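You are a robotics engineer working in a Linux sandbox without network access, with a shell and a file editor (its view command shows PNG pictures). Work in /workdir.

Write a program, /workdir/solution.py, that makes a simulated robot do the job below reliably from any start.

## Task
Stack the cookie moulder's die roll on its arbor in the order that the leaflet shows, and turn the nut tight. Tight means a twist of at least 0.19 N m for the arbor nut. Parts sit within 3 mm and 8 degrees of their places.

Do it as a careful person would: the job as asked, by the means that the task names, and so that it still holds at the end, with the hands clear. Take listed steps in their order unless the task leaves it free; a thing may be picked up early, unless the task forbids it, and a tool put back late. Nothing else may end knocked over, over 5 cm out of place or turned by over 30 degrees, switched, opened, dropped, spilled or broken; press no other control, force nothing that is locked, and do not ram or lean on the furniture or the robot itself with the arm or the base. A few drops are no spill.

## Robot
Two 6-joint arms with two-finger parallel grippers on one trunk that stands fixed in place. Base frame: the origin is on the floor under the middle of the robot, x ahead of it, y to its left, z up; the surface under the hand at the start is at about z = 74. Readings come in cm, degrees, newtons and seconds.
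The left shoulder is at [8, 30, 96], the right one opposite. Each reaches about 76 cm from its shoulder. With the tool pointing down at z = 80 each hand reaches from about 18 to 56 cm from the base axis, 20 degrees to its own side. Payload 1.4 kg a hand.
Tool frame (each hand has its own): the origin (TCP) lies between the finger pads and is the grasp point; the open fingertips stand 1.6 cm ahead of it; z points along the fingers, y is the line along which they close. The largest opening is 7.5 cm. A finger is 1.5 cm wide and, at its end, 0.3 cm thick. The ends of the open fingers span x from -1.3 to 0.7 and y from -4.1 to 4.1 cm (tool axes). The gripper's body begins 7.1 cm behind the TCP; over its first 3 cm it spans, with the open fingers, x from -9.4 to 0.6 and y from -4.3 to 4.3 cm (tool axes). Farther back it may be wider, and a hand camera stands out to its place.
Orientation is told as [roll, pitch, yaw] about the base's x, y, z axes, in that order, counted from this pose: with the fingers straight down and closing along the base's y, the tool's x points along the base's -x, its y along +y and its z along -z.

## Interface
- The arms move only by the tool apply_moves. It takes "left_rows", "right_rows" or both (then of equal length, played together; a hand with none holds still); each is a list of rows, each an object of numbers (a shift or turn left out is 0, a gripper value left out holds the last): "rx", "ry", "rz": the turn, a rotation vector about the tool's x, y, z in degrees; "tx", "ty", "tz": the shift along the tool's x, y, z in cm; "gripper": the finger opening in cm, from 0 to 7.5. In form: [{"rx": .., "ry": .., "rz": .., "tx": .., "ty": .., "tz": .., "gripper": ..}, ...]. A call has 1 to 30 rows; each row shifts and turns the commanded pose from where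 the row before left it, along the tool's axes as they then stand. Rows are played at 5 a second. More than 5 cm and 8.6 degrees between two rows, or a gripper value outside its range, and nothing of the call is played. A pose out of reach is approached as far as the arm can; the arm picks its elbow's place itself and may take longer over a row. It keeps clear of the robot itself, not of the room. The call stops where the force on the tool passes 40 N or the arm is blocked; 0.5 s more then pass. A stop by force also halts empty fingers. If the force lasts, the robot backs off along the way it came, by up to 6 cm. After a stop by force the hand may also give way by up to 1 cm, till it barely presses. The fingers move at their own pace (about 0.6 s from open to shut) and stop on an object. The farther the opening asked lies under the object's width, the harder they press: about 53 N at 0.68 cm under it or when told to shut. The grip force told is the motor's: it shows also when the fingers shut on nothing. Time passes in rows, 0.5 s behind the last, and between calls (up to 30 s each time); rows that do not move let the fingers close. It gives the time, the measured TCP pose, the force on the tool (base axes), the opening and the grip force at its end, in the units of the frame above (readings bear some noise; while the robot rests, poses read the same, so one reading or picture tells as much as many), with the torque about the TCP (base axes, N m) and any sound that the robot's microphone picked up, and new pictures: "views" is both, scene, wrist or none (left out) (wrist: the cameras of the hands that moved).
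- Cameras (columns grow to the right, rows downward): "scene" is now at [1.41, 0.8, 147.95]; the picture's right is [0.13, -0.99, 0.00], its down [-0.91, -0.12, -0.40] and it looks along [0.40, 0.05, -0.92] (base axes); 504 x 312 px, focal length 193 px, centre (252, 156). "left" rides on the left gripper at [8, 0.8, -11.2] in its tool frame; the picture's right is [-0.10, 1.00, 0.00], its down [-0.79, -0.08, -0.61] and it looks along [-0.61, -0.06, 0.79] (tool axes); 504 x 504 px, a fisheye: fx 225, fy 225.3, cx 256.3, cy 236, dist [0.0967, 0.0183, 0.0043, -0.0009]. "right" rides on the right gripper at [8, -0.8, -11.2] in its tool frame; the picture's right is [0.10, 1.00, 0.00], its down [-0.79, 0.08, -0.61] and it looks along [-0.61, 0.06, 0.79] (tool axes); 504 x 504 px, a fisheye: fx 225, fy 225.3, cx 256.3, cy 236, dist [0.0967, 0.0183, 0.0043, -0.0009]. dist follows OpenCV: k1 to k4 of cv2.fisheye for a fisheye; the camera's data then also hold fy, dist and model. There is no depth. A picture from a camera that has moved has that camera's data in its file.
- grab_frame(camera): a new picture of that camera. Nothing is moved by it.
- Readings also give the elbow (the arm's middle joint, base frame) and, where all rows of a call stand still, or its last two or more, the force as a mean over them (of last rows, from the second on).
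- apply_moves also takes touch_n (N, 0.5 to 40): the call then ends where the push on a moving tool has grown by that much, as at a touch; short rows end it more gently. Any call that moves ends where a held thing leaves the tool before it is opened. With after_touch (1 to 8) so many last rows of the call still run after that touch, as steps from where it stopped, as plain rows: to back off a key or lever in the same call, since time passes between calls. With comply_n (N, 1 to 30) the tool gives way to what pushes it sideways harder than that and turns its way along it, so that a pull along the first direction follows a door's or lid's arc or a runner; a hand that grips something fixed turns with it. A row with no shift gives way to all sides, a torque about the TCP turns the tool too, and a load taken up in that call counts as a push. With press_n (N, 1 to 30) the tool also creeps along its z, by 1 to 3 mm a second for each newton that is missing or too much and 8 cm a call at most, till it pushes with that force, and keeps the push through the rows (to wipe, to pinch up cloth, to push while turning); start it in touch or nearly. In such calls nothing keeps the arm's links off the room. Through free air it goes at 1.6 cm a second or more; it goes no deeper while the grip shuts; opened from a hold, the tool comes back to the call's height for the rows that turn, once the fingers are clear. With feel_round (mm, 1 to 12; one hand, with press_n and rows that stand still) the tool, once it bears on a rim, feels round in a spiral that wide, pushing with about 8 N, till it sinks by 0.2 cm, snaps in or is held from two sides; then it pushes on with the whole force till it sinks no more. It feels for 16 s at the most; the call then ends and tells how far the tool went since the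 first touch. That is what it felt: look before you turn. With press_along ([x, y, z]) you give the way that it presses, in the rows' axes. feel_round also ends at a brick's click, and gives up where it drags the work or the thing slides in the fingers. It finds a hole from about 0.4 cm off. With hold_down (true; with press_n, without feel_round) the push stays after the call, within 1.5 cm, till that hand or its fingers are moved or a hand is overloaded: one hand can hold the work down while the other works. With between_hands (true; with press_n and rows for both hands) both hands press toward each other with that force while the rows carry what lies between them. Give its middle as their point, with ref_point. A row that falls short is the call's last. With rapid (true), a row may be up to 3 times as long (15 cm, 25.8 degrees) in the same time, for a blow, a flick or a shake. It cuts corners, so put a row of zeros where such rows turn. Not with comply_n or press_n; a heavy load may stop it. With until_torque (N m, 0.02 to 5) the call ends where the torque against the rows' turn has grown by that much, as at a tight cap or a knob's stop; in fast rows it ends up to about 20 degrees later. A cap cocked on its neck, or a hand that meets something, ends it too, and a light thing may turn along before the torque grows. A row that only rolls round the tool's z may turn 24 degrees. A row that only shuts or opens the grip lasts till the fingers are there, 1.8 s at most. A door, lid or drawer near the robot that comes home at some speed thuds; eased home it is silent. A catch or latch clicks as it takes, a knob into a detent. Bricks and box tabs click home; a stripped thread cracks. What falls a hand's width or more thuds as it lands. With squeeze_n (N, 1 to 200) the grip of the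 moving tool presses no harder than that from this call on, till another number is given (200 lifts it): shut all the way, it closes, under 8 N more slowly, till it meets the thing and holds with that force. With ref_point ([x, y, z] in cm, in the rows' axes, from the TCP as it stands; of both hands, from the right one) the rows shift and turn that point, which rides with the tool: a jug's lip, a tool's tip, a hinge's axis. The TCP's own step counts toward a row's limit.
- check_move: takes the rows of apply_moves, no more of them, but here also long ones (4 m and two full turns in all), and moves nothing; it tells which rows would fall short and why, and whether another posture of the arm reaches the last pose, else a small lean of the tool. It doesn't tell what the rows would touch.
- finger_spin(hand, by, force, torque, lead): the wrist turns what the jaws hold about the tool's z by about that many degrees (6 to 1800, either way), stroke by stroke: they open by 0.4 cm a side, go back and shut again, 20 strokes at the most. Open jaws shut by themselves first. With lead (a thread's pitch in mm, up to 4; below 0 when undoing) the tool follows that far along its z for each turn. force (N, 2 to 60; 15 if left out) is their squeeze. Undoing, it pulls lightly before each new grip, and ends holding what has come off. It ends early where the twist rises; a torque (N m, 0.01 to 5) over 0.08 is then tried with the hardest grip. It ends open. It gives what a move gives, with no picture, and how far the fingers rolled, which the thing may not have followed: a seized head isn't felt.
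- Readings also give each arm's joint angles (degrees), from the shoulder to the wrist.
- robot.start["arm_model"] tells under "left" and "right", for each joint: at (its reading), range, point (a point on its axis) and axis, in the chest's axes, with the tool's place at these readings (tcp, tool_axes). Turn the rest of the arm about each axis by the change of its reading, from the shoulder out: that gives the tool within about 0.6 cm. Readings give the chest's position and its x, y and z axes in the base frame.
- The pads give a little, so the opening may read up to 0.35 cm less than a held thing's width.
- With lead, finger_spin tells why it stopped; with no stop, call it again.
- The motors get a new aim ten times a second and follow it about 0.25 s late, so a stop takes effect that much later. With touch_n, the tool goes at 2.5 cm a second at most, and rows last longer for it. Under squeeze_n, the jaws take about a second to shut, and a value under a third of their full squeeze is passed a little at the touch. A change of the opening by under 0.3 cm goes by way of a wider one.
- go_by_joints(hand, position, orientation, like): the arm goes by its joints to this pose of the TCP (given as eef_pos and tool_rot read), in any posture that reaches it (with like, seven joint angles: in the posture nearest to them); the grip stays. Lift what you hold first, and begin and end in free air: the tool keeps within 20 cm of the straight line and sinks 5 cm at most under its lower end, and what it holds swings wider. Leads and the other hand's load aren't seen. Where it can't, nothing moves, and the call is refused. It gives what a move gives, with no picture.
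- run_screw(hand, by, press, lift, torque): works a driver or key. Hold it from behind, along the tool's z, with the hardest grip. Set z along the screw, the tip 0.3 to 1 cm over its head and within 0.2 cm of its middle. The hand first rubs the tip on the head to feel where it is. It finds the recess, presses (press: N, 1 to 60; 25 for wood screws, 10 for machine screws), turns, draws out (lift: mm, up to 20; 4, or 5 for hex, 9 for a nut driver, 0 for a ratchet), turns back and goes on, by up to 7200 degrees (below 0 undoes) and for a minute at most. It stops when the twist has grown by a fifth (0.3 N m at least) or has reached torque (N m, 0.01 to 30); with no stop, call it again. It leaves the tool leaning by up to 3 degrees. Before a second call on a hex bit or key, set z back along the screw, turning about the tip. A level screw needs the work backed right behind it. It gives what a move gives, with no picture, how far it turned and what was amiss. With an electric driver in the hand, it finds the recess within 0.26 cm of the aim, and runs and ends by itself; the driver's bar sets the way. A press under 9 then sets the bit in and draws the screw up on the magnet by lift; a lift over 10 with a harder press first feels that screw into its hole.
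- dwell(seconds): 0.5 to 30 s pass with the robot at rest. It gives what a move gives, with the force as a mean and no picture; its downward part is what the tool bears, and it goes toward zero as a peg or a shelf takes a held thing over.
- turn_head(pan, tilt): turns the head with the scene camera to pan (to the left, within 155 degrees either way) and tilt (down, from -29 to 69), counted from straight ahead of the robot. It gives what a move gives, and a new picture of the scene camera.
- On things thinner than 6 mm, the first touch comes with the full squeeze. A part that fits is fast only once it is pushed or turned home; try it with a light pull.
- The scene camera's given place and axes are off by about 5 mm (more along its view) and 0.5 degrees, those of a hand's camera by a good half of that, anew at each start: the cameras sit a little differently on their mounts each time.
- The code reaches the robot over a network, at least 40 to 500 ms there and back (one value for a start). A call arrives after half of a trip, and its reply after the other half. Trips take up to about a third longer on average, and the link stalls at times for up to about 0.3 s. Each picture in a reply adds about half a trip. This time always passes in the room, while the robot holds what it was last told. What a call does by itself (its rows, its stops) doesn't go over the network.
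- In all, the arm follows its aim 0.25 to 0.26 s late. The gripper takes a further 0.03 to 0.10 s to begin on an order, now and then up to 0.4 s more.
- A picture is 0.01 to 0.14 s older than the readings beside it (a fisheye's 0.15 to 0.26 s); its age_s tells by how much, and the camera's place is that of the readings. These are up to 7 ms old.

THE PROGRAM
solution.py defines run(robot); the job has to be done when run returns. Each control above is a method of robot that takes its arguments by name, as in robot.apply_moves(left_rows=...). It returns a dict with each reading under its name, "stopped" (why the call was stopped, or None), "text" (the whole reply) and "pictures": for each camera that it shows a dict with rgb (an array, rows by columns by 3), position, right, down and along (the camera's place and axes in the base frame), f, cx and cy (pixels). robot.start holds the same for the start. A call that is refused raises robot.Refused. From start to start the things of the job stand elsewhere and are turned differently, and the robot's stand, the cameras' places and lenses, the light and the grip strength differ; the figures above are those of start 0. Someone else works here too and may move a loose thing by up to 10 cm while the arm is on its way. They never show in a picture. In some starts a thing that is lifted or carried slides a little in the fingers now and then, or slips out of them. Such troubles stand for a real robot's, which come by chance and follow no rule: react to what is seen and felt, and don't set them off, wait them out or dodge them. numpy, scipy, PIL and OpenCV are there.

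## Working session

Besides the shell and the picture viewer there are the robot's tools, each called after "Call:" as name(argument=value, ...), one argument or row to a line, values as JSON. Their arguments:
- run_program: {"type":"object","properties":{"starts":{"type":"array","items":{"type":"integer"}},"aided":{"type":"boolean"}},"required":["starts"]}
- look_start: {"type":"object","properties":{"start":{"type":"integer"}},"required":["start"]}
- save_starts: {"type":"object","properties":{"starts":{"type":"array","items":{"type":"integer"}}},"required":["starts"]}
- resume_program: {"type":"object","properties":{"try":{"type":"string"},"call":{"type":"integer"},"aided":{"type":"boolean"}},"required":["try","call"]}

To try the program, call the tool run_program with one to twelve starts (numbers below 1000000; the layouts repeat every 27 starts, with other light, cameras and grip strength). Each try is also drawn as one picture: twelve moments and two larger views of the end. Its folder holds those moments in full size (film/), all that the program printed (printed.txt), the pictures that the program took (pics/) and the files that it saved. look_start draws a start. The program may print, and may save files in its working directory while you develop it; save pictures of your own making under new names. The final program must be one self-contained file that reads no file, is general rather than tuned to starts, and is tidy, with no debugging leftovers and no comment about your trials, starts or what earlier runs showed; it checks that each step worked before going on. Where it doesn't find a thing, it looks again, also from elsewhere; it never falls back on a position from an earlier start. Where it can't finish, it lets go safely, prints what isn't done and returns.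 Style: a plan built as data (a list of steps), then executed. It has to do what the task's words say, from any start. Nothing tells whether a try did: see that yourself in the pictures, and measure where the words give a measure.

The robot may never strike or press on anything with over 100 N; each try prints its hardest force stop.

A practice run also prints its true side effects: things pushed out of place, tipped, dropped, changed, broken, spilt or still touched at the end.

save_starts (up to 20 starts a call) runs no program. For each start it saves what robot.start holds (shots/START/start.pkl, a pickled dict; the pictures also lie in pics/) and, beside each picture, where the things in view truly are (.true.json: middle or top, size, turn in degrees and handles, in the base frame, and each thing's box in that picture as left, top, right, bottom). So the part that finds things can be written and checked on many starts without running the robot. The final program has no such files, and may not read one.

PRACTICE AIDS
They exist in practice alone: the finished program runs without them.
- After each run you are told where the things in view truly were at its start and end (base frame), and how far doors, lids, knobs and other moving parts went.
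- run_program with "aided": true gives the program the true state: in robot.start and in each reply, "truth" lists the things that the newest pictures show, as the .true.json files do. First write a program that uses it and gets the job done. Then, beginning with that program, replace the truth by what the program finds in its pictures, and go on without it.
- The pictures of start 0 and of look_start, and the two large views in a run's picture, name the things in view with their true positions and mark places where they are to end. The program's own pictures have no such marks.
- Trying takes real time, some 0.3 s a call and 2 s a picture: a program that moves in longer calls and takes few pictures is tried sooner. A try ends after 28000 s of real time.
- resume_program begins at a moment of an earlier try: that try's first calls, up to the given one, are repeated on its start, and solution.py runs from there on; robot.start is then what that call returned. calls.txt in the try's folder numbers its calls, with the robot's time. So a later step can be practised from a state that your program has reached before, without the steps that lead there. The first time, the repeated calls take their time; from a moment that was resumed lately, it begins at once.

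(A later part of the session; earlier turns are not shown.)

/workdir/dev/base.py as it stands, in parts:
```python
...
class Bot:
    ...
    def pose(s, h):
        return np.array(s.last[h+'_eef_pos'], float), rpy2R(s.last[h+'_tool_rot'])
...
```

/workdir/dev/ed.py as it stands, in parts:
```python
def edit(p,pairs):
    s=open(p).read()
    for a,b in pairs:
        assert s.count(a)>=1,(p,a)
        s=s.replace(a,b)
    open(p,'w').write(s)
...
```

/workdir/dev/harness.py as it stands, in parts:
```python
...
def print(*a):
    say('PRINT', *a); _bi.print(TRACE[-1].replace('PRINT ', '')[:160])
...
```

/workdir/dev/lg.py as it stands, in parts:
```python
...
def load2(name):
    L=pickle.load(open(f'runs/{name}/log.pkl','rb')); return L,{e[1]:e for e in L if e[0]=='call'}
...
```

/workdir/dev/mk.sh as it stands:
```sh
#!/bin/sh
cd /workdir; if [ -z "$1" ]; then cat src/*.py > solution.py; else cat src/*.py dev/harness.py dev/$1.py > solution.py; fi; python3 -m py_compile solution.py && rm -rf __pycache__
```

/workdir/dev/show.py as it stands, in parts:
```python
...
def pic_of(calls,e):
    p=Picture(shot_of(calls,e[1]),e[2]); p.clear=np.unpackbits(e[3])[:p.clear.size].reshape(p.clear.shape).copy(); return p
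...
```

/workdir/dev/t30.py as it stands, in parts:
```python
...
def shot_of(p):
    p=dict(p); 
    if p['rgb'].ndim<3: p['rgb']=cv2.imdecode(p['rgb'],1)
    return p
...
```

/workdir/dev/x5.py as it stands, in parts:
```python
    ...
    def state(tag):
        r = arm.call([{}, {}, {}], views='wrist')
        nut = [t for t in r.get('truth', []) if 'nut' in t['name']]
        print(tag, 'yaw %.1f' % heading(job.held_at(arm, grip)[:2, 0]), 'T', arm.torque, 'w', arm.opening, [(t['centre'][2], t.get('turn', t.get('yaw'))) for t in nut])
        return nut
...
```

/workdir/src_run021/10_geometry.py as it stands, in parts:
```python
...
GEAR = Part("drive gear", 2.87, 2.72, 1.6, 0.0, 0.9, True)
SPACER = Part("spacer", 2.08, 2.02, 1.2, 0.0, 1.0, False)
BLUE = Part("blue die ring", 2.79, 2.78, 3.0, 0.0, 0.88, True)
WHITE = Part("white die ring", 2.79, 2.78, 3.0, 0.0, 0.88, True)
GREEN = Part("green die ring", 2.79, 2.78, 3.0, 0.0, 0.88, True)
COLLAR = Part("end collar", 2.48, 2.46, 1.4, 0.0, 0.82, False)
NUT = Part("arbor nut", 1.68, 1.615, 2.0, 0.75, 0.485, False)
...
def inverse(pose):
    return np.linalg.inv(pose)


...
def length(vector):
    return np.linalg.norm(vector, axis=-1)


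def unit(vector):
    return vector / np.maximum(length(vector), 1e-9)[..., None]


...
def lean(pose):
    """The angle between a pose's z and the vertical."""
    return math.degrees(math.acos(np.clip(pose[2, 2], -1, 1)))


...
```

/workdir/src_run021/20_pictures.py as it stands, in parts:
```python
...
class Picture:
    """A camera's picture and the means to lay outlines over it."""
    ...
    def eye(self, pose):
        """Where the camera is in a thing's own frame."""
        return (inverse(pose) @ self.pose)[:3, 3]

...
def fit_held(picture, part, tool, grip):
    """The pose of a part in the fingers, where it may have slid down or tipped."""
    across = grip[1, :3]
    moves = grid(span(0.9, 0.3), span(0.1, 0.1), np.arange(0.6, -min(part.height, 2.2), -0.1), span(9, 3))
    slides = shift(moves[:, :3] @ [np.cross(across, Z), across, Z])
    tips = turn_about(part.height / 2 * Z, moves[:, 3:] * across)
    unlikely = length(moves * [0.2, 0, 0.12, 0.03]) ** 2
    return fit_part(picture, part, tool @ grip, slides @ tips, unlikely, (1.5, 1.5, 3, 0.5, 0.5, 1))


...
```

```bash
cd /workdir; sed -n '/^#2[5-9] /,$p' runs/024_start421/trace.txt | cut -c1-160 | head -50
```

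```text
#25 400s   grip 0.00 4.06 37.90 F [ 0.9 -0.5  1.7]
#26 402s   glide 1 [60.2 10.4 80.6] err [-0.39  0.04 -1.32] [1.1 1.1 0. ] F [ 6.3 -2.2 -2.5] w 4.06
#27 409s   sweep left 3 [51.2  6.8 95.5] err [-0.54  0.28 -1.23] F [ 4.1 -2.   0.4] w 4.06
#28 410s   fit spacer 0.84 d [ 0.24  0.12 -0.47] [ 5.4  8.7 -0.1]
#28 410s   fit arbor False 0.60 tip d [ 0.04 -0.29  0.09] [ 0.7 -0.3 -0. ]
#28 410s   corr left [-0.6  0.1 -0.3 -0.5 -1.4  1. ] [ 0.2  0.1 -0.1]
#29 412s   sweep left 3 [50.7  6.7 95.7] err [-0.43  0.11 -0.83] F [1.1 0.4 1.2] w 4.06
#30 413s   fit spacer 0.86 d [ 0.33 -0.16 -0.03] [ 0.9  0.5 -0. ]
#30 413s   fit arbor False 0.62 tip d [ 0.02 -0.04 -0.13] [ 0.2 -0.1  0. ]
#30 413s   corr left [-0.5 -0.1 -0.3 -0.4 -1.5  1.2] [ 0.2  0.2 -0.1]
#31 414s   glide 1 [50.8  6.8 95.9] err [-0.26  0.24 -0.99] [0.6 1.3 0.1] F [ 4.6 -2.5 -0.3] w 4.06
#34 417s   settle 3 [50.8  6.8 95.7] err [-0.05 -0.02  0.02] [-0.1 -0.1 -0. ] F [-2.2  1.5 -2.8] w 4.06
#35 418s   glide 1 [50.8  6.8 94.1] err [ 0.02 -0.08  0.59] [-0.2 -0.7 -0.3] F [ 1.5 -1.2  1.5] w 4.06
#36 419s   glide 1 [50.8  6.7 94.1] err [ 0.18 -0.01  0.51] [-0.6 -1.  -0.1] F [-0.2  1.3  2.4] w 4.06
#37 421s   glide 1 [50.8  6.7 92.9] err [ 0.59 -0.24  1.09] [-1.  -2.2  0.1] F [ 1.7 -1.2  1.6] w 4.06
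#38 422s   glide 1 [51.1  6.5 92.9] err [0.37 0.02 0.68] [-0.5 -1.5 -0.1] F [-4.5  4.1 -1.4] w 4.06
#39 424s   glide 1 [51.4  6.6 92.9] err [ 0.28 -0.04  0.52] [-0.2 -1.1  0.4] F [-4.6  1.5 -1.7] w 4.06
#40 425s   glide 1 [51.5  6.6 91.7] err [0.3  0.13 0.37] [ 0.1 -1.2  0.2] F [-3.1  0.5  0.6] w 4.06
#41 427s   glide 1 [51.6  6.7 90.5] err [ 0.34 -0.08  0.81] [-0.3 -1.3  0.3] F [-0.6  0.2  2.6] w 4.06
#42 428s   glide 1 [51.7  6.6 90.5] err [ 0.16 -0.12  0.61] [-0.4 -0.9 -0.4] F [-1.6  2.   0.1] w 4.06
#43 429s   glide 1 [51.8  6.7 90.5] err [0.2  0.01 0.39] [-0.  -0.9  0.3] F [-3.1  2.1 -0.7] w 4.06
#44 431s   glide 1 [51.8  6.7 89.3] err [0.22 0.01 1.14] [-0.4 -1.3  0.4] F [-4.3  1.7  3.7] w 4.06
#45 432s   glide 1 [51.8  6.6 89.3] err [ 0.14 -0.14  1.1 ] [-0.8 -1.1 -0.2] F [0.3 1.1 2.8] w 4.06
#46 434s   glide 1 [51.9  6.7 89.3] err [0.19 0.02 1.  ] [-0.1 -1.5  0.3] F [-6.6  2.2 -0.1] w 4.06
#47 435s   glide 1 [51.8  6.5 89.3] err [ 0.07 -0.16  0.58] [-0.3 -0.7 -0.4] F [0.6 0.2 1.4] w 4.06
#48 437s   glide 1 [51.8  6.5 88.1] err [ 0.17 -0.06  0.33] [-0.3 -0.5 -0.1] F [-2.1  1.5  0.5] w 4.06
#49 438s   grip 6.36 6.37 0.10 F [-0.2 -0.6  1.1]
#50 440s   glide 1 [51.8  6.5 96.4] err [ 0.41 -0.22  0.76] [-0.9 -1.9  0.2] F [ 0.1  0.  -2.2] w 6.37
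#51 441s   fit arbor False 0.68 tip d [0.03 0.03 0.03] [-0.  -0.1 -0. ]
#51 441s   corr left [-0.5 -0.  -0.3 -0.3 -1.5  1.3] [ 0.3  0.2 -0. ]
#51 441s   SEAT spacer 0.54 dh -0.08
#52 443s   sweep left 2 [51.2  6.9 99.7] err [ 0.36 -0.05  1.24] F [-6.3  3.6 -3.6] w 6.37
#53 444s   fit arbor False 0.79 tip d [-0.22  0.33  0.26] [-0.6  0.5 -0.3]
#53 444s   corr left [-0.4  0.3 -0.4 -0.8 -0.7  1.3] [ 0.2 -0.2 -0.1]
#53 444s   SEAT spacer 0.77 dh 0.05
#53 444s PRINT The die roll is stacked and its nut is tight.
```

```bash
cd /workdir; python3 dev/t33.py > /tmp/t33_old.txt 2>&1; python3 - <<'E'
exec(open('dev/ed.py').read())
edit('src/10_geometry.py',[('2.08, 2.02, 1.2, 0.0,','2.08, 2.01, 1.2, 0.1,'),('2.79, 2.78, 3.0, 0.0,','2.79, 2.74, 3.0, 0.11,'),('2.48, 2.46, 1.4, 0.0,','2.48, 2.41, 1.4, 0.1,')])
edit('src/20_pictures.py',[('''    """The pose of a part in the fingers, where it may have slid down or tipped."""
''','''    """The pose of a part in the fingers, where it may have slid down or tipped.

    Poses that show the face edge-on are held back, since any one edge would match all of its outline.
    """
'''),('''    unlikely = length(moves * [0.2, 0, 0.12, 0.03]) ** 2
''','''    eyes = (inverse(tool @ grip @ slides @ tips) @ picture.pose)[:, :3, 3]
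    unlikely = length(moves * [0.2, 0, 0.12, 0.03]) ** 2 + 0.3 * np.maximum(1.5 - eyes[:, 2] + part.height, 0)
''')])
E
dev/mk.sh x0; python3 dev/t33.py > /tmp/t33_new.txt 2>&1; cut -c1-170 /tmp/t33_old.txt; echo; cut -c1-170 /tmp/t33_new.txt; cat > dev/t45.py <<'E'
exec(open('dev/lg.py').read())
import os
from multiprocessing import Pool
def one(name):
    L,calls=load2(name); state=[e for e in L if e[0]=='state'][-1][3]; out=[]; first=True
    for e in L:
        if e[0]!='part' or np.allclose(e[5],state['arbor']): continue
        if e[5][2,3]<80: first=True; continue
        p=pic_of(calls,e); part=PARTS[e[4]]; side=next(iter(calls[e[1]][4]['pictures']))
        tool=p.pose@inverse(inverse(rd(calls[e[1]][4],side))@Picture(shot_of(calls,e[1])).pose)
        if first: G=inverse(tool)@e[5]; first=False
        X0=tool@G; f=fit_held(p,part,tool,G); eye=p.eye(X0); d=(inverse(X0)@f.pose)[:3,3]; o=(inverse(X0)@e[6][0])[:3,3]
        out.append((name[-9:],e[1],part.name,e[6][1],f.found,o[:2]@unit(eye[:2]),o[2],d[:2]@unit(eye[:2]),d[2],lean(inverse(X0)@e[6][0]),lean(inverse(X0)@f.pose),math.degrees(math.atan2(eye[2]-part.height,length(eye[:2])))))
    return out
if __name__=='__main__':
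    cv2.setNumThreads(1)
    with Pool(2) as P: R=sum(P.map(one,[n for n in sorted(os.listdir('runs')) if n[:3] in sys.argv[1:]]),[])
    for k in PARTS:
        A=np.array([r[3:] for r in R if r[2]==k]); print(k,len(A),'found min',np.sort(A[:,1])[:3].round(2),'old toward %.2f sd %.2f | new toward %.2f sd %.2f, z %.2f sd %.2f; least elev %.0f'%(np.median(A[:,2]),A[:,2].std(),np.median(A[:,4]),A[:,4].std(),np.median(A[:,5]),A[:,5].std(),A[:,-1].min()))
    for r in R:
        if abs(r[7])>0.5 or abs(r[8])>0.5 or r[4]<0.62 or max(r[9:11])>2.5: print(*r[:3],'found %.2f>%.2f old %.2f %.2f new %.2f %.2f tip %.1f>%.1f elev %.0f'%r[3:])
E
python3 dev/t45.py 019 020 021 022 024
```

```text
0(0) a 0.49 off 44.2 leaf 0.20 None n 9 BAD [('spacer', [46.0, 37.0], 0.96), ('spacer', [45.0, 22.0], 0.93), ('arbor ', [39.0, 36.0], 0.78)] weak [('blue d', 0.73), ('gre
3(3) a 1.08 off 0.1 leaf 0.57 bwg n 9 BAD [] weak [('spacer', 0.74)]
6(6) a 1.02 off 0.2 leaf 0.58 bwg n 9 BAD [] weak [('arbor ', 0.74)]
8(8) a 1.03 off 0.0 leaf 0.58 bwg n 9 BAD [] weak [('spacer', 0.75), ('spacer', 0.74)]
9(9) a 0.98 off 0.1 leaf 0.58 bwg n 9 BAD [] weak [('spacer', 0.72)]
12(12) a 1.06 off 0.0 leaf 0.57 bwg n 9 BAD [] weak [('spacer', 0.71)]
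13(13) a 0.88 off -1.0 leaf 0.58 bwg n 9 BAD [] weak [('blue d', 0.66)]
14(14) a 0.97 off 0.0 leaf 0.58 bwg n 9 BAD [] weak [('spacer', 0.72), ('arbor ', 0.46)]
15(15) a 1.06 off 0.0 leaf 0.58 bwg n 9 BAD [] weak [('spacer', 0.74)]
16(16) a 1.08 off 0.0 leaf 0.58 bwg n 9 BAD [] weak [('spacer', 0.73)]
17(17) a 1.12 off 0.0 leaf 0.57 bwg n 9 BAD [('blue d', [46.0, 40.0], 0.5)] weak []
19(19) a 0.96 off 0.0 leaf 0.57 bwg n 9 BAD [] weak [('spacer', 0.74)]
20(20) a 0.83 off 0.1 leaf 0.28 None n 9 BAD [('arbor ', [44.0, -55.0], 0.76)] weak [('spacer', 0.75), ('spacer', 0.69)]
22(22) a 1.09 off 0.0 leaf 0.57 bwg n 9 BAD [] weak [('spacer', 0.7)]
23(23) a 1.01 off 0.0 leaf 0.58 bwg n 9 BAD [] weak [('spacer', 0.73)]
24(24) a 0.52 off 0.4 leaf 0.24 None n 7 BAD [('spacer', [55.0, -49.0], 0.67)] weak [('arbor ', 0.63)]
26(26) a 1.12 off 0.0 leaf 0.59 bwg n 8 BAD [] weak []
27(0) a 0.89 off 0.9 leaf 0.55 bwg n 9 BAD [] weak [('arbor ', 0.67)]
28(1) a 1.04 off 0.8 leaf 0.58 bwg n 9 BAD [] weak [('spacer', 0.72)]
54(0) a 0.97 off 1.6 leaf 0.56 bwg n 9 BAD [] weak [('arbor ', 0.71)]
1003(4) a 1.01 off 1.2 leaf 0.57 bwg n 9 BAD [] weak [('spacer', 0.71)]
1007(8) a 1.03 off 1.5 leaf 0.59 bwg n 9 BAD [] weak [('spacer', 0.76)]
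1008(9) a 1.04 off 0.6 leaf 0.58 bwg n 9 BAD [] weak [('arbor ', 0.71), ('spacer', 0.72)]
1010(11) a 0.80 off 0.9 leaf 0.59 bwg n 9 BAD [] weak [('spacer', 0.75), ('spacer', 0.73)]
1011(12) a 1.10 off 0.4 leaf 0.57 bwg n 9 BAD [] weak [('spacer', 0.76), ('spacer', 0.7)]
1012(13) a 1.00 off -1.0 leaf 0.58 bwg n 9 BAD [('blue d', [36.0, 52.0], 0.46)] weak []
1015(16) a 1.08 off 0.3 leaf 0.59 bwg n 9 BAD [] weak [('spacer', 0.72)]
1016(17) a 0.95 off 1.0 leaf 0.58 bwg n 9 BAD [] weak [('blue d', 0.73)]
1017(18) a 1.03 off 0.5 leaf 0.57 bwg n 9 BAD [] weak [('spacer', 0.72)]
1018(19) a 0.97 off 1.8 leaf 0.58 bwg n 9 BAD [] weak [('spacer', 0.72)]
1019(20) a 0.77 off 2.5 leaf 0.27 None n 9 BAD [] weak [('spacer', 0.75)]
1022(23) a 1.06 off 0.6 leaf 0.58 bwg n 9 BAD [] weak [('spacer', 0.72)]
1023(24) a 0.97 off 1.4 leaf 0.21 None
1025(26) a 1.02 off 0.5 leaf 0.58 bwg n 8 BAD [] weak []
1026(0) a 0.86 off 1.3 leaf 0.56 bwg n 9 BAD [] weak [('spacer', 0.76), ('arbor ', 0.62)]
1027(1) a 0.90 off 0.7 leaf 0.57 bwg n 9 BAD [] weak [('spacer', 0.75)]
1028(2) a 0.97 off 0.8 leaf 0.58 bwg n 9 BAD [] weak [('spacer', 0.75)]
1030(4) a 0.87 off 0.9 leaf 0.56 bwg n 9 BAD [] weak [('spacer', 0.7)]
1031(5) a 1.00 off 0.8 leaf 0.58 bwg n 9 BAD [] weak [('spacer', 0.75)]
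1032(6) a 0.93 off 0.9 leaf 0.59 bwg n 9 BAD [] weak [('arbor ', 0.56), ('spacer', 0.75)]
1033(7) a 0.92 off 0.5 leaf 0.58 bwg n 9 BAD [] weak [('spacer', 0.75), ('spacer', 0.73)]
1034(8) a 0.93 off 2.0 leaf 0.58 bwg n 9 BAD [] weak [('spacer', 0.74), ('spacer', 0.74)]
1035(9) a 1.04 off 1.1 leaf 0.58 bwg n 9 BAD [] weak [('spacer', 0.73)]
1037(11) a 0.88 off 1.9 leaf 0.58 bwg n 9 BAD [] weak [('spacer', 0.73)]
1038(12) a 1.08 off 0.8 leaf 0.57 bwg n 9 BAD [] weak [('spacer', 0.74)]
1039(13) a 1.03 off -1.0 leaf 0.57 bwg n 9 BAD [] weak [('blue d', 0.75)]
128(20) a 0.92 off 2.4 leaf 0.57 None
121(13) a 0.49 off -1.0 leaf 0.21 None
78 1.9541454315185547 {None, 'bwg'}

0(0) a 0.49 off 44.2 leaf 0.20 None n 9 BAD [('spacer', [45.0, 22.0], 0.93), ('spacer', [46.0, 37.0], 0.93), ('arbor ', [39.0, 36.0], 0.78)] weak [('blue d', 0.74), ('gre
3(3) a 1.08 off 0.1 leaf 0.57 bwg n 9 BAD [] weak [('spacer', 0.74)]
6(6) a 1.02 off 0.2 leaf 0.58 bwg n 9 BAD [] weak [('arbor ', 0.74)]
8(8) a 1.03 off 0.0 leaf 0.58 bwg n 9 BAD [] weak [('spacer', 0.75), ('spacer', 0.74)]
9(9) a 0.98 off 0.1 leaf 0.58 bwg n 9 BAD [] weak [('spacer', 0.73)]
11(11) a 0.82 off 0.0 leaf 0.58 bwg n 9 BAD [] weak [('spacer', 0.76)]
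12(12) a 1.06 off 0.0 leaf 0.57 bwg n 9 BAD [] weak [('spacer', 0.76), ('spacer', 0.71)]
13(13) a 0.88 off -1.0 leaf 0.58 bwg n 9 BAD [] weak [('blue d', 0.67)]
14(14) a 0.97 off 0.0 leaf 0.58 bwg n 9 BAD [] weak [('spacer', 0.72), ('arbor ', 0.46)]
15(15) a 1.06 off 0.0 leaf 0.58 bwg n 9 BAD [] weak [('spacer', 0.74)]
16(16) a 1.08 off 0.0 leaf 0.58 bwg n 9 BAD [] weak [('spacer', 0.73)]
17(17) a 1.12 off 0.0 leaf 0.57 bwg n 9 BAD [('blue d', [46.0, 41.0], 0.52)] weak []
19(19) a 0.96 off 0.0 leaf 0.57 bwg n 9 BAD [] weak [('spacer', 0.74)]
20(20) a 0.83 off 0.1 leaf 0.28 None n 9 BAD [('arbor ', [44.0, -55.0], 0.76)] weak [('spacer', 0.75), ('spacer', 0.69)]
22(22) a 1.09 off 0.0 leaf 0.57 bwg n 9 BAD [] weak [('spacer', 0.7)]
23(23) a 1.01 off 0.0 leaf 0.58 bwg n 9 BAD [] weak [('spacer', 0.73)]
24(24) a 0.52 off 0.4 leaf 0.24 None n 7 BAD [('spacer', [55.0, -49.0], 0.67)] weak [('arbor ', 0.63)]
26(26) a 1.12 off 0.0 leaf 0.59 bwg n 8 BAD [] weak []
27(0) a 0.89 off 0.9 leaf 0.55 bwg n 9 BAD [] weak [('arbor ', 0.67)]
28(1) a 1.04 off 0.8 leaf 0.58 bwg n 9 BAD [] weak [('spacer', 0.72)]
54(0) a 0.97 off 1.6 leaf 0.56 bwg n 9 BAD [] weak [('arbor ', 0.71)]
1003(4) a 1.01 off 1.2 leaf 0.57 bwg n 9 BAD [] weak [('spacer', 0.71)]
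1008(9) a 1.04 off 0.6 leaf 0.58 bwg n 9 BAD [] weak [('arbor ', 0.71), ('spacer', 0.72)]
1010(11) a 0.80 off 0.9 leaf 0.59 bwg n 9 BAD [] weak [('spacer', 0.74), ('spacer', 0.73)]
1011(12) a 1.10 off 0.4 leaf 0.57 bwg n 9 BAD [] weak [('spacer', 0.76), ('spacer', 0.69)]
1012(13) a 1.00 off -1.0 leaf 0.58 bwg n 9 BAD [('blue d', [30.0, 50.0], 0.43)] weak []
1015(16) a 1.08 off 0.3 leaf 0.59 bwg n 9 BAD [] weak [('spacer', 0.71)]
1016(17) a 0.95 off 1.0 leaf 0.58 bwg n 9 BAD [] weak [('blue d', 0.74)]
1017(18) a 1.03 off 0.5 leaf 0.57 bwg n 9 BAD [] weak [('spacer', 0.72)]
1018(19) a 0.97 off 1.8 leaf 0.58 bwg n 9 BAD [] weak [('spacer', 0.72)]
1019(20) a 0.77 off 2.5 leaf 0.27 None n 9 BAD [] weak [('spacer', 0.75)]
1022(23) a 1.06 off 0.6 leaf 0.58 bwg n 9 BAD [] weak [('spacer', 0.72)]
1023(24) a 0.97 off 1.4 leaf 0.21 None
1025(26) a 1.02 off 0.5 leaf 0.58 bwg n 8 BAD [] weak []
1026(0) a 0.86 off 1.3 leaf 0.56 bwg n 9 BAD [] weak [('arbor ', 0.62)]
1027(1) a 0.90 off 0.7 leaf 0.57 bwg n 9 BAD [] weak [('spacer', 0.75)]
1028(2) a 0.97 off 0.8 leaf 0.58 bwg n 9 BAD [] weak [('spacer', 0.76)]
1030(4) a 0.87 off 0.9 leaf 0.56 bwg n 9 BAD [] weak [('spacer', 0.71)]
1031(5) a 1.00 off 0.8 leaf 0.58 bwg n 9 BAD [] weak [('spacer', 0.75)]
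1032(6) a 0.93 off 0.9 leaf 0.59 bwg n 9 BAD [('arbor ', [52.0, 36.0], 0.54), ('spacer', [47.0, 14.0], 0.78)] weak [('spacer', 0.76)]
1033(7) a 0.92 off 0.5 leaf 0.58 bwg n 9 BAD [] weak [('spacer', 0.75), ('spacer', 0.74)]
1034(8) a 0.93 off 2.0 leaf 0.58 bwg n 9 BAD [] weak [('spacer', 0.74), ('spacer', 0.74)]
1035(9) a 1.04 off 1.1 leaf 0.58 bwg n 9 BAD [] weak [('spacer', 0.73)]
1037(11) a 0.88 off 1.9 leaf 0.58 bwg n 9 BAD [] weak [('spacer', 0.73)]
1038(12) a 1.08 off 0.8 leaf 0.57 bwg n 9 BAD [] weak [('spacer', 0.76), ('spacer', 0.75)]
1039(13) a 1.03 off -1.0 leaf 0.57 bwg n 9 BAD [] weak [('blue d', 0.76)]
128(20) a 0.92 off 2.4 leaf 0.57 None
121(13) a 0.49 off -1.0 leaf 0.21 None
78 1.6011338233947754 {None, 'bwg'}
drive gear 37 found min [0.69 0.74 0.76] old toward -0.01 sd 0.17 | new toward 0.01 sd 0.15, z 0.03 sd 0.12; least elev 14
spacer 125 found min [0.65 0.67 0.67] old toward -0.05 sd 0.33 | new toward 0.21 sd 0.33, z 0.12 sd 0.13; least elev 9
blue die ring 43 found min [0.8  0.81 0.83] old toward 0.07 sd 0.15 | new toward 0.25 sd 0.15, z 0.12 sd 0.86; least elev 11
white die ring 32 found min [0.65 0.66 0.77] old toward 0.01 sd 0.16 | new toward 0.23 sd 0.16, z 0.20 sd 0.10; least elev 10
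green die ring 34 found min [0.8  0.84 0.86] old toward 0.04 sd 0.15 | new toward 0.29 sd 0.14, z 0.15 sd 0.10; least elev 11
end collar 32 found min [0.77 0.81 0.82] old toward -0.06 sd 0.14 | new toward 0.24 sd 0.13, z 0.14 sd 0.10; least elev 15
arbor nut 39 found min [0.87 0.89 0.89] old toward 0.13 sd 0.20 | new toward 0.02 sd 0.12, z 0.11 sd 0.11; least elev 14
_start272 167 spacer found 0.76>0.74 old -0.80 -0.26 new -0.51 -0.18 tip 0.7>0.8 elev 15
_start278 139 white die ring found 0.78>0.65 old 0.44 -0.12 new 0.69 -0.03 tip 1.7>1.6 elev 22
_start280 201 green die ring found 0.82>0.87 old 0.34 -0.13 new 0.58 -0.04 tip 0.5>0.7 elev 22
_start280 203 green die ring found 0.89>0.89 old 0.46 -0.09 new 0.64 -0.02 tip 0.9>0.9 elev 22
_start282 167 spacer found 0.89>0.87 old 0.37 -0.22 new 0.54 -0.16 tip 0.5>0.8 elev 21
_start282 169 spacer found 0.84>0.82 old 0.36 -0.17 new 0.55 -0.10 tip 0.6>0.8 elev 21
_start284 89 blue die ring found 0.63>0.87 old 0.32 0.95 new -0.11 -1.83 tip 0.2>0.5 elev 13
_start284 91 blue die ring found 0.44>0.85 old 0.57 2.04 new 0.05 -1.87 tip 1.6>2.4 elev 13
_start284 93 blue die ring found 0.81>0.92 old 0.32 1.92 new -0.15 -1.93 tip 5.9>2.1 elev 13
_start284 95 blue die ring found 0.48>0.88 old 0.48 0.62 new -0.03 -1.99 tip 9.1>8.0 elev 13
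_start284 97 blue die ring found 0.57>0.88 old 0.15 1.26 new 0.44 -1.85 tip 6.7>8.3 elev 13
_start284 99 blue die ring found 0.83>0.88 old 0.00 1.12 new 0.20 -1.93 tip 11.1>8.1 elev 13
_start284 101 blue die ring found 0.83>0.88 old -0.00 0.21 new 0.25 -1.88 tip 15.1>8.3 elev 13
_start284 104 blue die ring found 0.65>0.88 old 0.13 -0.54 new 0.25 -1.85 tip 17.6>8.1 elev 13
_start284 106 blue die ring found 0.63>0.84 old 0.10 -1.29 new 0.28 -1.82 tip 19.3>8.1 elev 13
_start284 108 blue die ring found 0.68>0.83 old 0.31 -1.31 new 0.18 -1.87 tip 19.1>8.2 elev 13
_start285 216 end collar found 0.82>0.90 old 0.27 -0.13 new 0.55 0.00 tip 0.2>0.1 elev 25
_start288 49 spacer found 0.85>0.87 old -0.59 -0.16 new -0.50 -0.13 tip 0.5>0.5 elev 21
_start288 51 spacer found 0.85>0.87 old -0.65 -0.17 new -0.54 -0.13 tip 0.5>0.6 elev 21
_start288 116 spacer found 0.65>0.84 old 0.30 0.01 new 0.30 0.04 tip 3.0>1.1 elev 30
_start289 56 spacer found 0.77>0.72 old 0.33 -0.13 new 0.58 -0.01 tip 1.3>0.9 elev 26
_start289 58 spacer found 0.81>0.84 old 0.40 -0.13 new 0.57 -0.04 tip 1.7>1.2 elev 26
_start292 77 blue die ring found 0.82>0.80 old 0.23 0.13 new 0.54 0.20 tip 0.9>1.1 elev 13
_start304 49 spacer found 0.88>0.86 old -0.96 -0.19 new -0.79 -0.11 tip 0.9>1.0 elev 27
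_start311 239 green die ring found 0.91>0.93 old 0.25 -0.07 new 0.51 0.01 tip 0.6>0.7 elev 17
_start315 47 spacer found 0.66>0.67 old -0.80 -0.30 new -0.58 -0.21 tip 0.8>0.4 elev 21
_start315 49 spacer found 0.74>0.80 old -0.85 -0.29 new -0.56 -0.17 tip 0.3>0.2 elev 21
_start315 51 spacer found 0.78>0.74 old -0.97 -0.31 new -0.55 -0.15 tip 0.6>0.2 elev 21
_start315 79 blue die ring found 0.93>0.92 old 0.35 -0.09 new 0.67 0.01 tip 0.5>0.8 elev 17
_start322 184 green die ring found 0.93>0.88 old 0.24 -0.05 new 0.56 0.02 tip 0.3>0.4 elev 12
_start409 163 spacer found 0.87>0.89 old -0.01 0.13 new 0.51 0.22 tip 0.5>0.1 elev 11
_start410 205 spacer found 0.77>0.83 old -0.86 -0.09 new -0.77 -0.06 tip 0.5>0.5 elev 19
_start410 207 spacer found 0.79>0.85 old -0.88 -0.14 new -0.69 -0.08 tip 0.6>0.7 elev 19
_start410 209 spacer found 0.82>0.82 old -1.02 -0.17 new -0.78 -0.10 tip 0.4>0.6 elev 19
_start416 125 spacer found 0.67>0.67 old -0.91 -0.08 new -0.79 -0.04 tip 1.6>1.3 elev 18
_start416 127 spacer found 0.70>0.71 old -1.14 -0.15 new -0.81 -0.05 tip 1.8>1.8 elev 18
_start421 66 spacer found 0.67>0.79 old -0.19 -0.06 new 0.59 0.25 tip 2.3>0.9 elev 16
_start421 68 spacer found 0.75>0.75 old 0.17 0.12 new 0.56 0.23 tip 0.3>0.6 elev 16
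_start421 221 spacer found 0.83>0.76 old -0.23 -0.32 new 0.51 0.11 tip 9.3>1.0 elev 9
_start421 223 spacer found 0.83>0.71 old -0.26 -0.35 new 0.32 0.10 tip 9.9>0.4 elev 9
_start421 225 spacer found 0.85>0.72 old -0.33 -0.32 new 0.43 0.15 tip 9.8>0.5 elev 9
_start431 162 spacer found 0.80>0.86 old -0.74 0.21 new -0.76 0.20 tip 1.7>1.8 elev 21
_start421 28 spacer found 0.80>0.77 old -0.58 -0.51 new 0.21 0.05 tip 12.0>2.2 elev 12
_start421 30 spacer found 0.77>0.78 old -0.40 -0.48 new 0.43 0.18 tip 12.9>0.6 elev 12
_start421 28 spacer found 0.84>0.73 old -0.16 -0.46 new 0.27 -0.03 tip 10.3>1.3 elev 10
_start421 30 spacer found 0.86>0.78 old -0.52 -0.54 new 0.44 0.03 tip 11.1>0.7 elev 10
```

```bash
cd /workdir; dev/mk.sh x0; awk 'length>120' src/*.py
```

```text
(no output)
```

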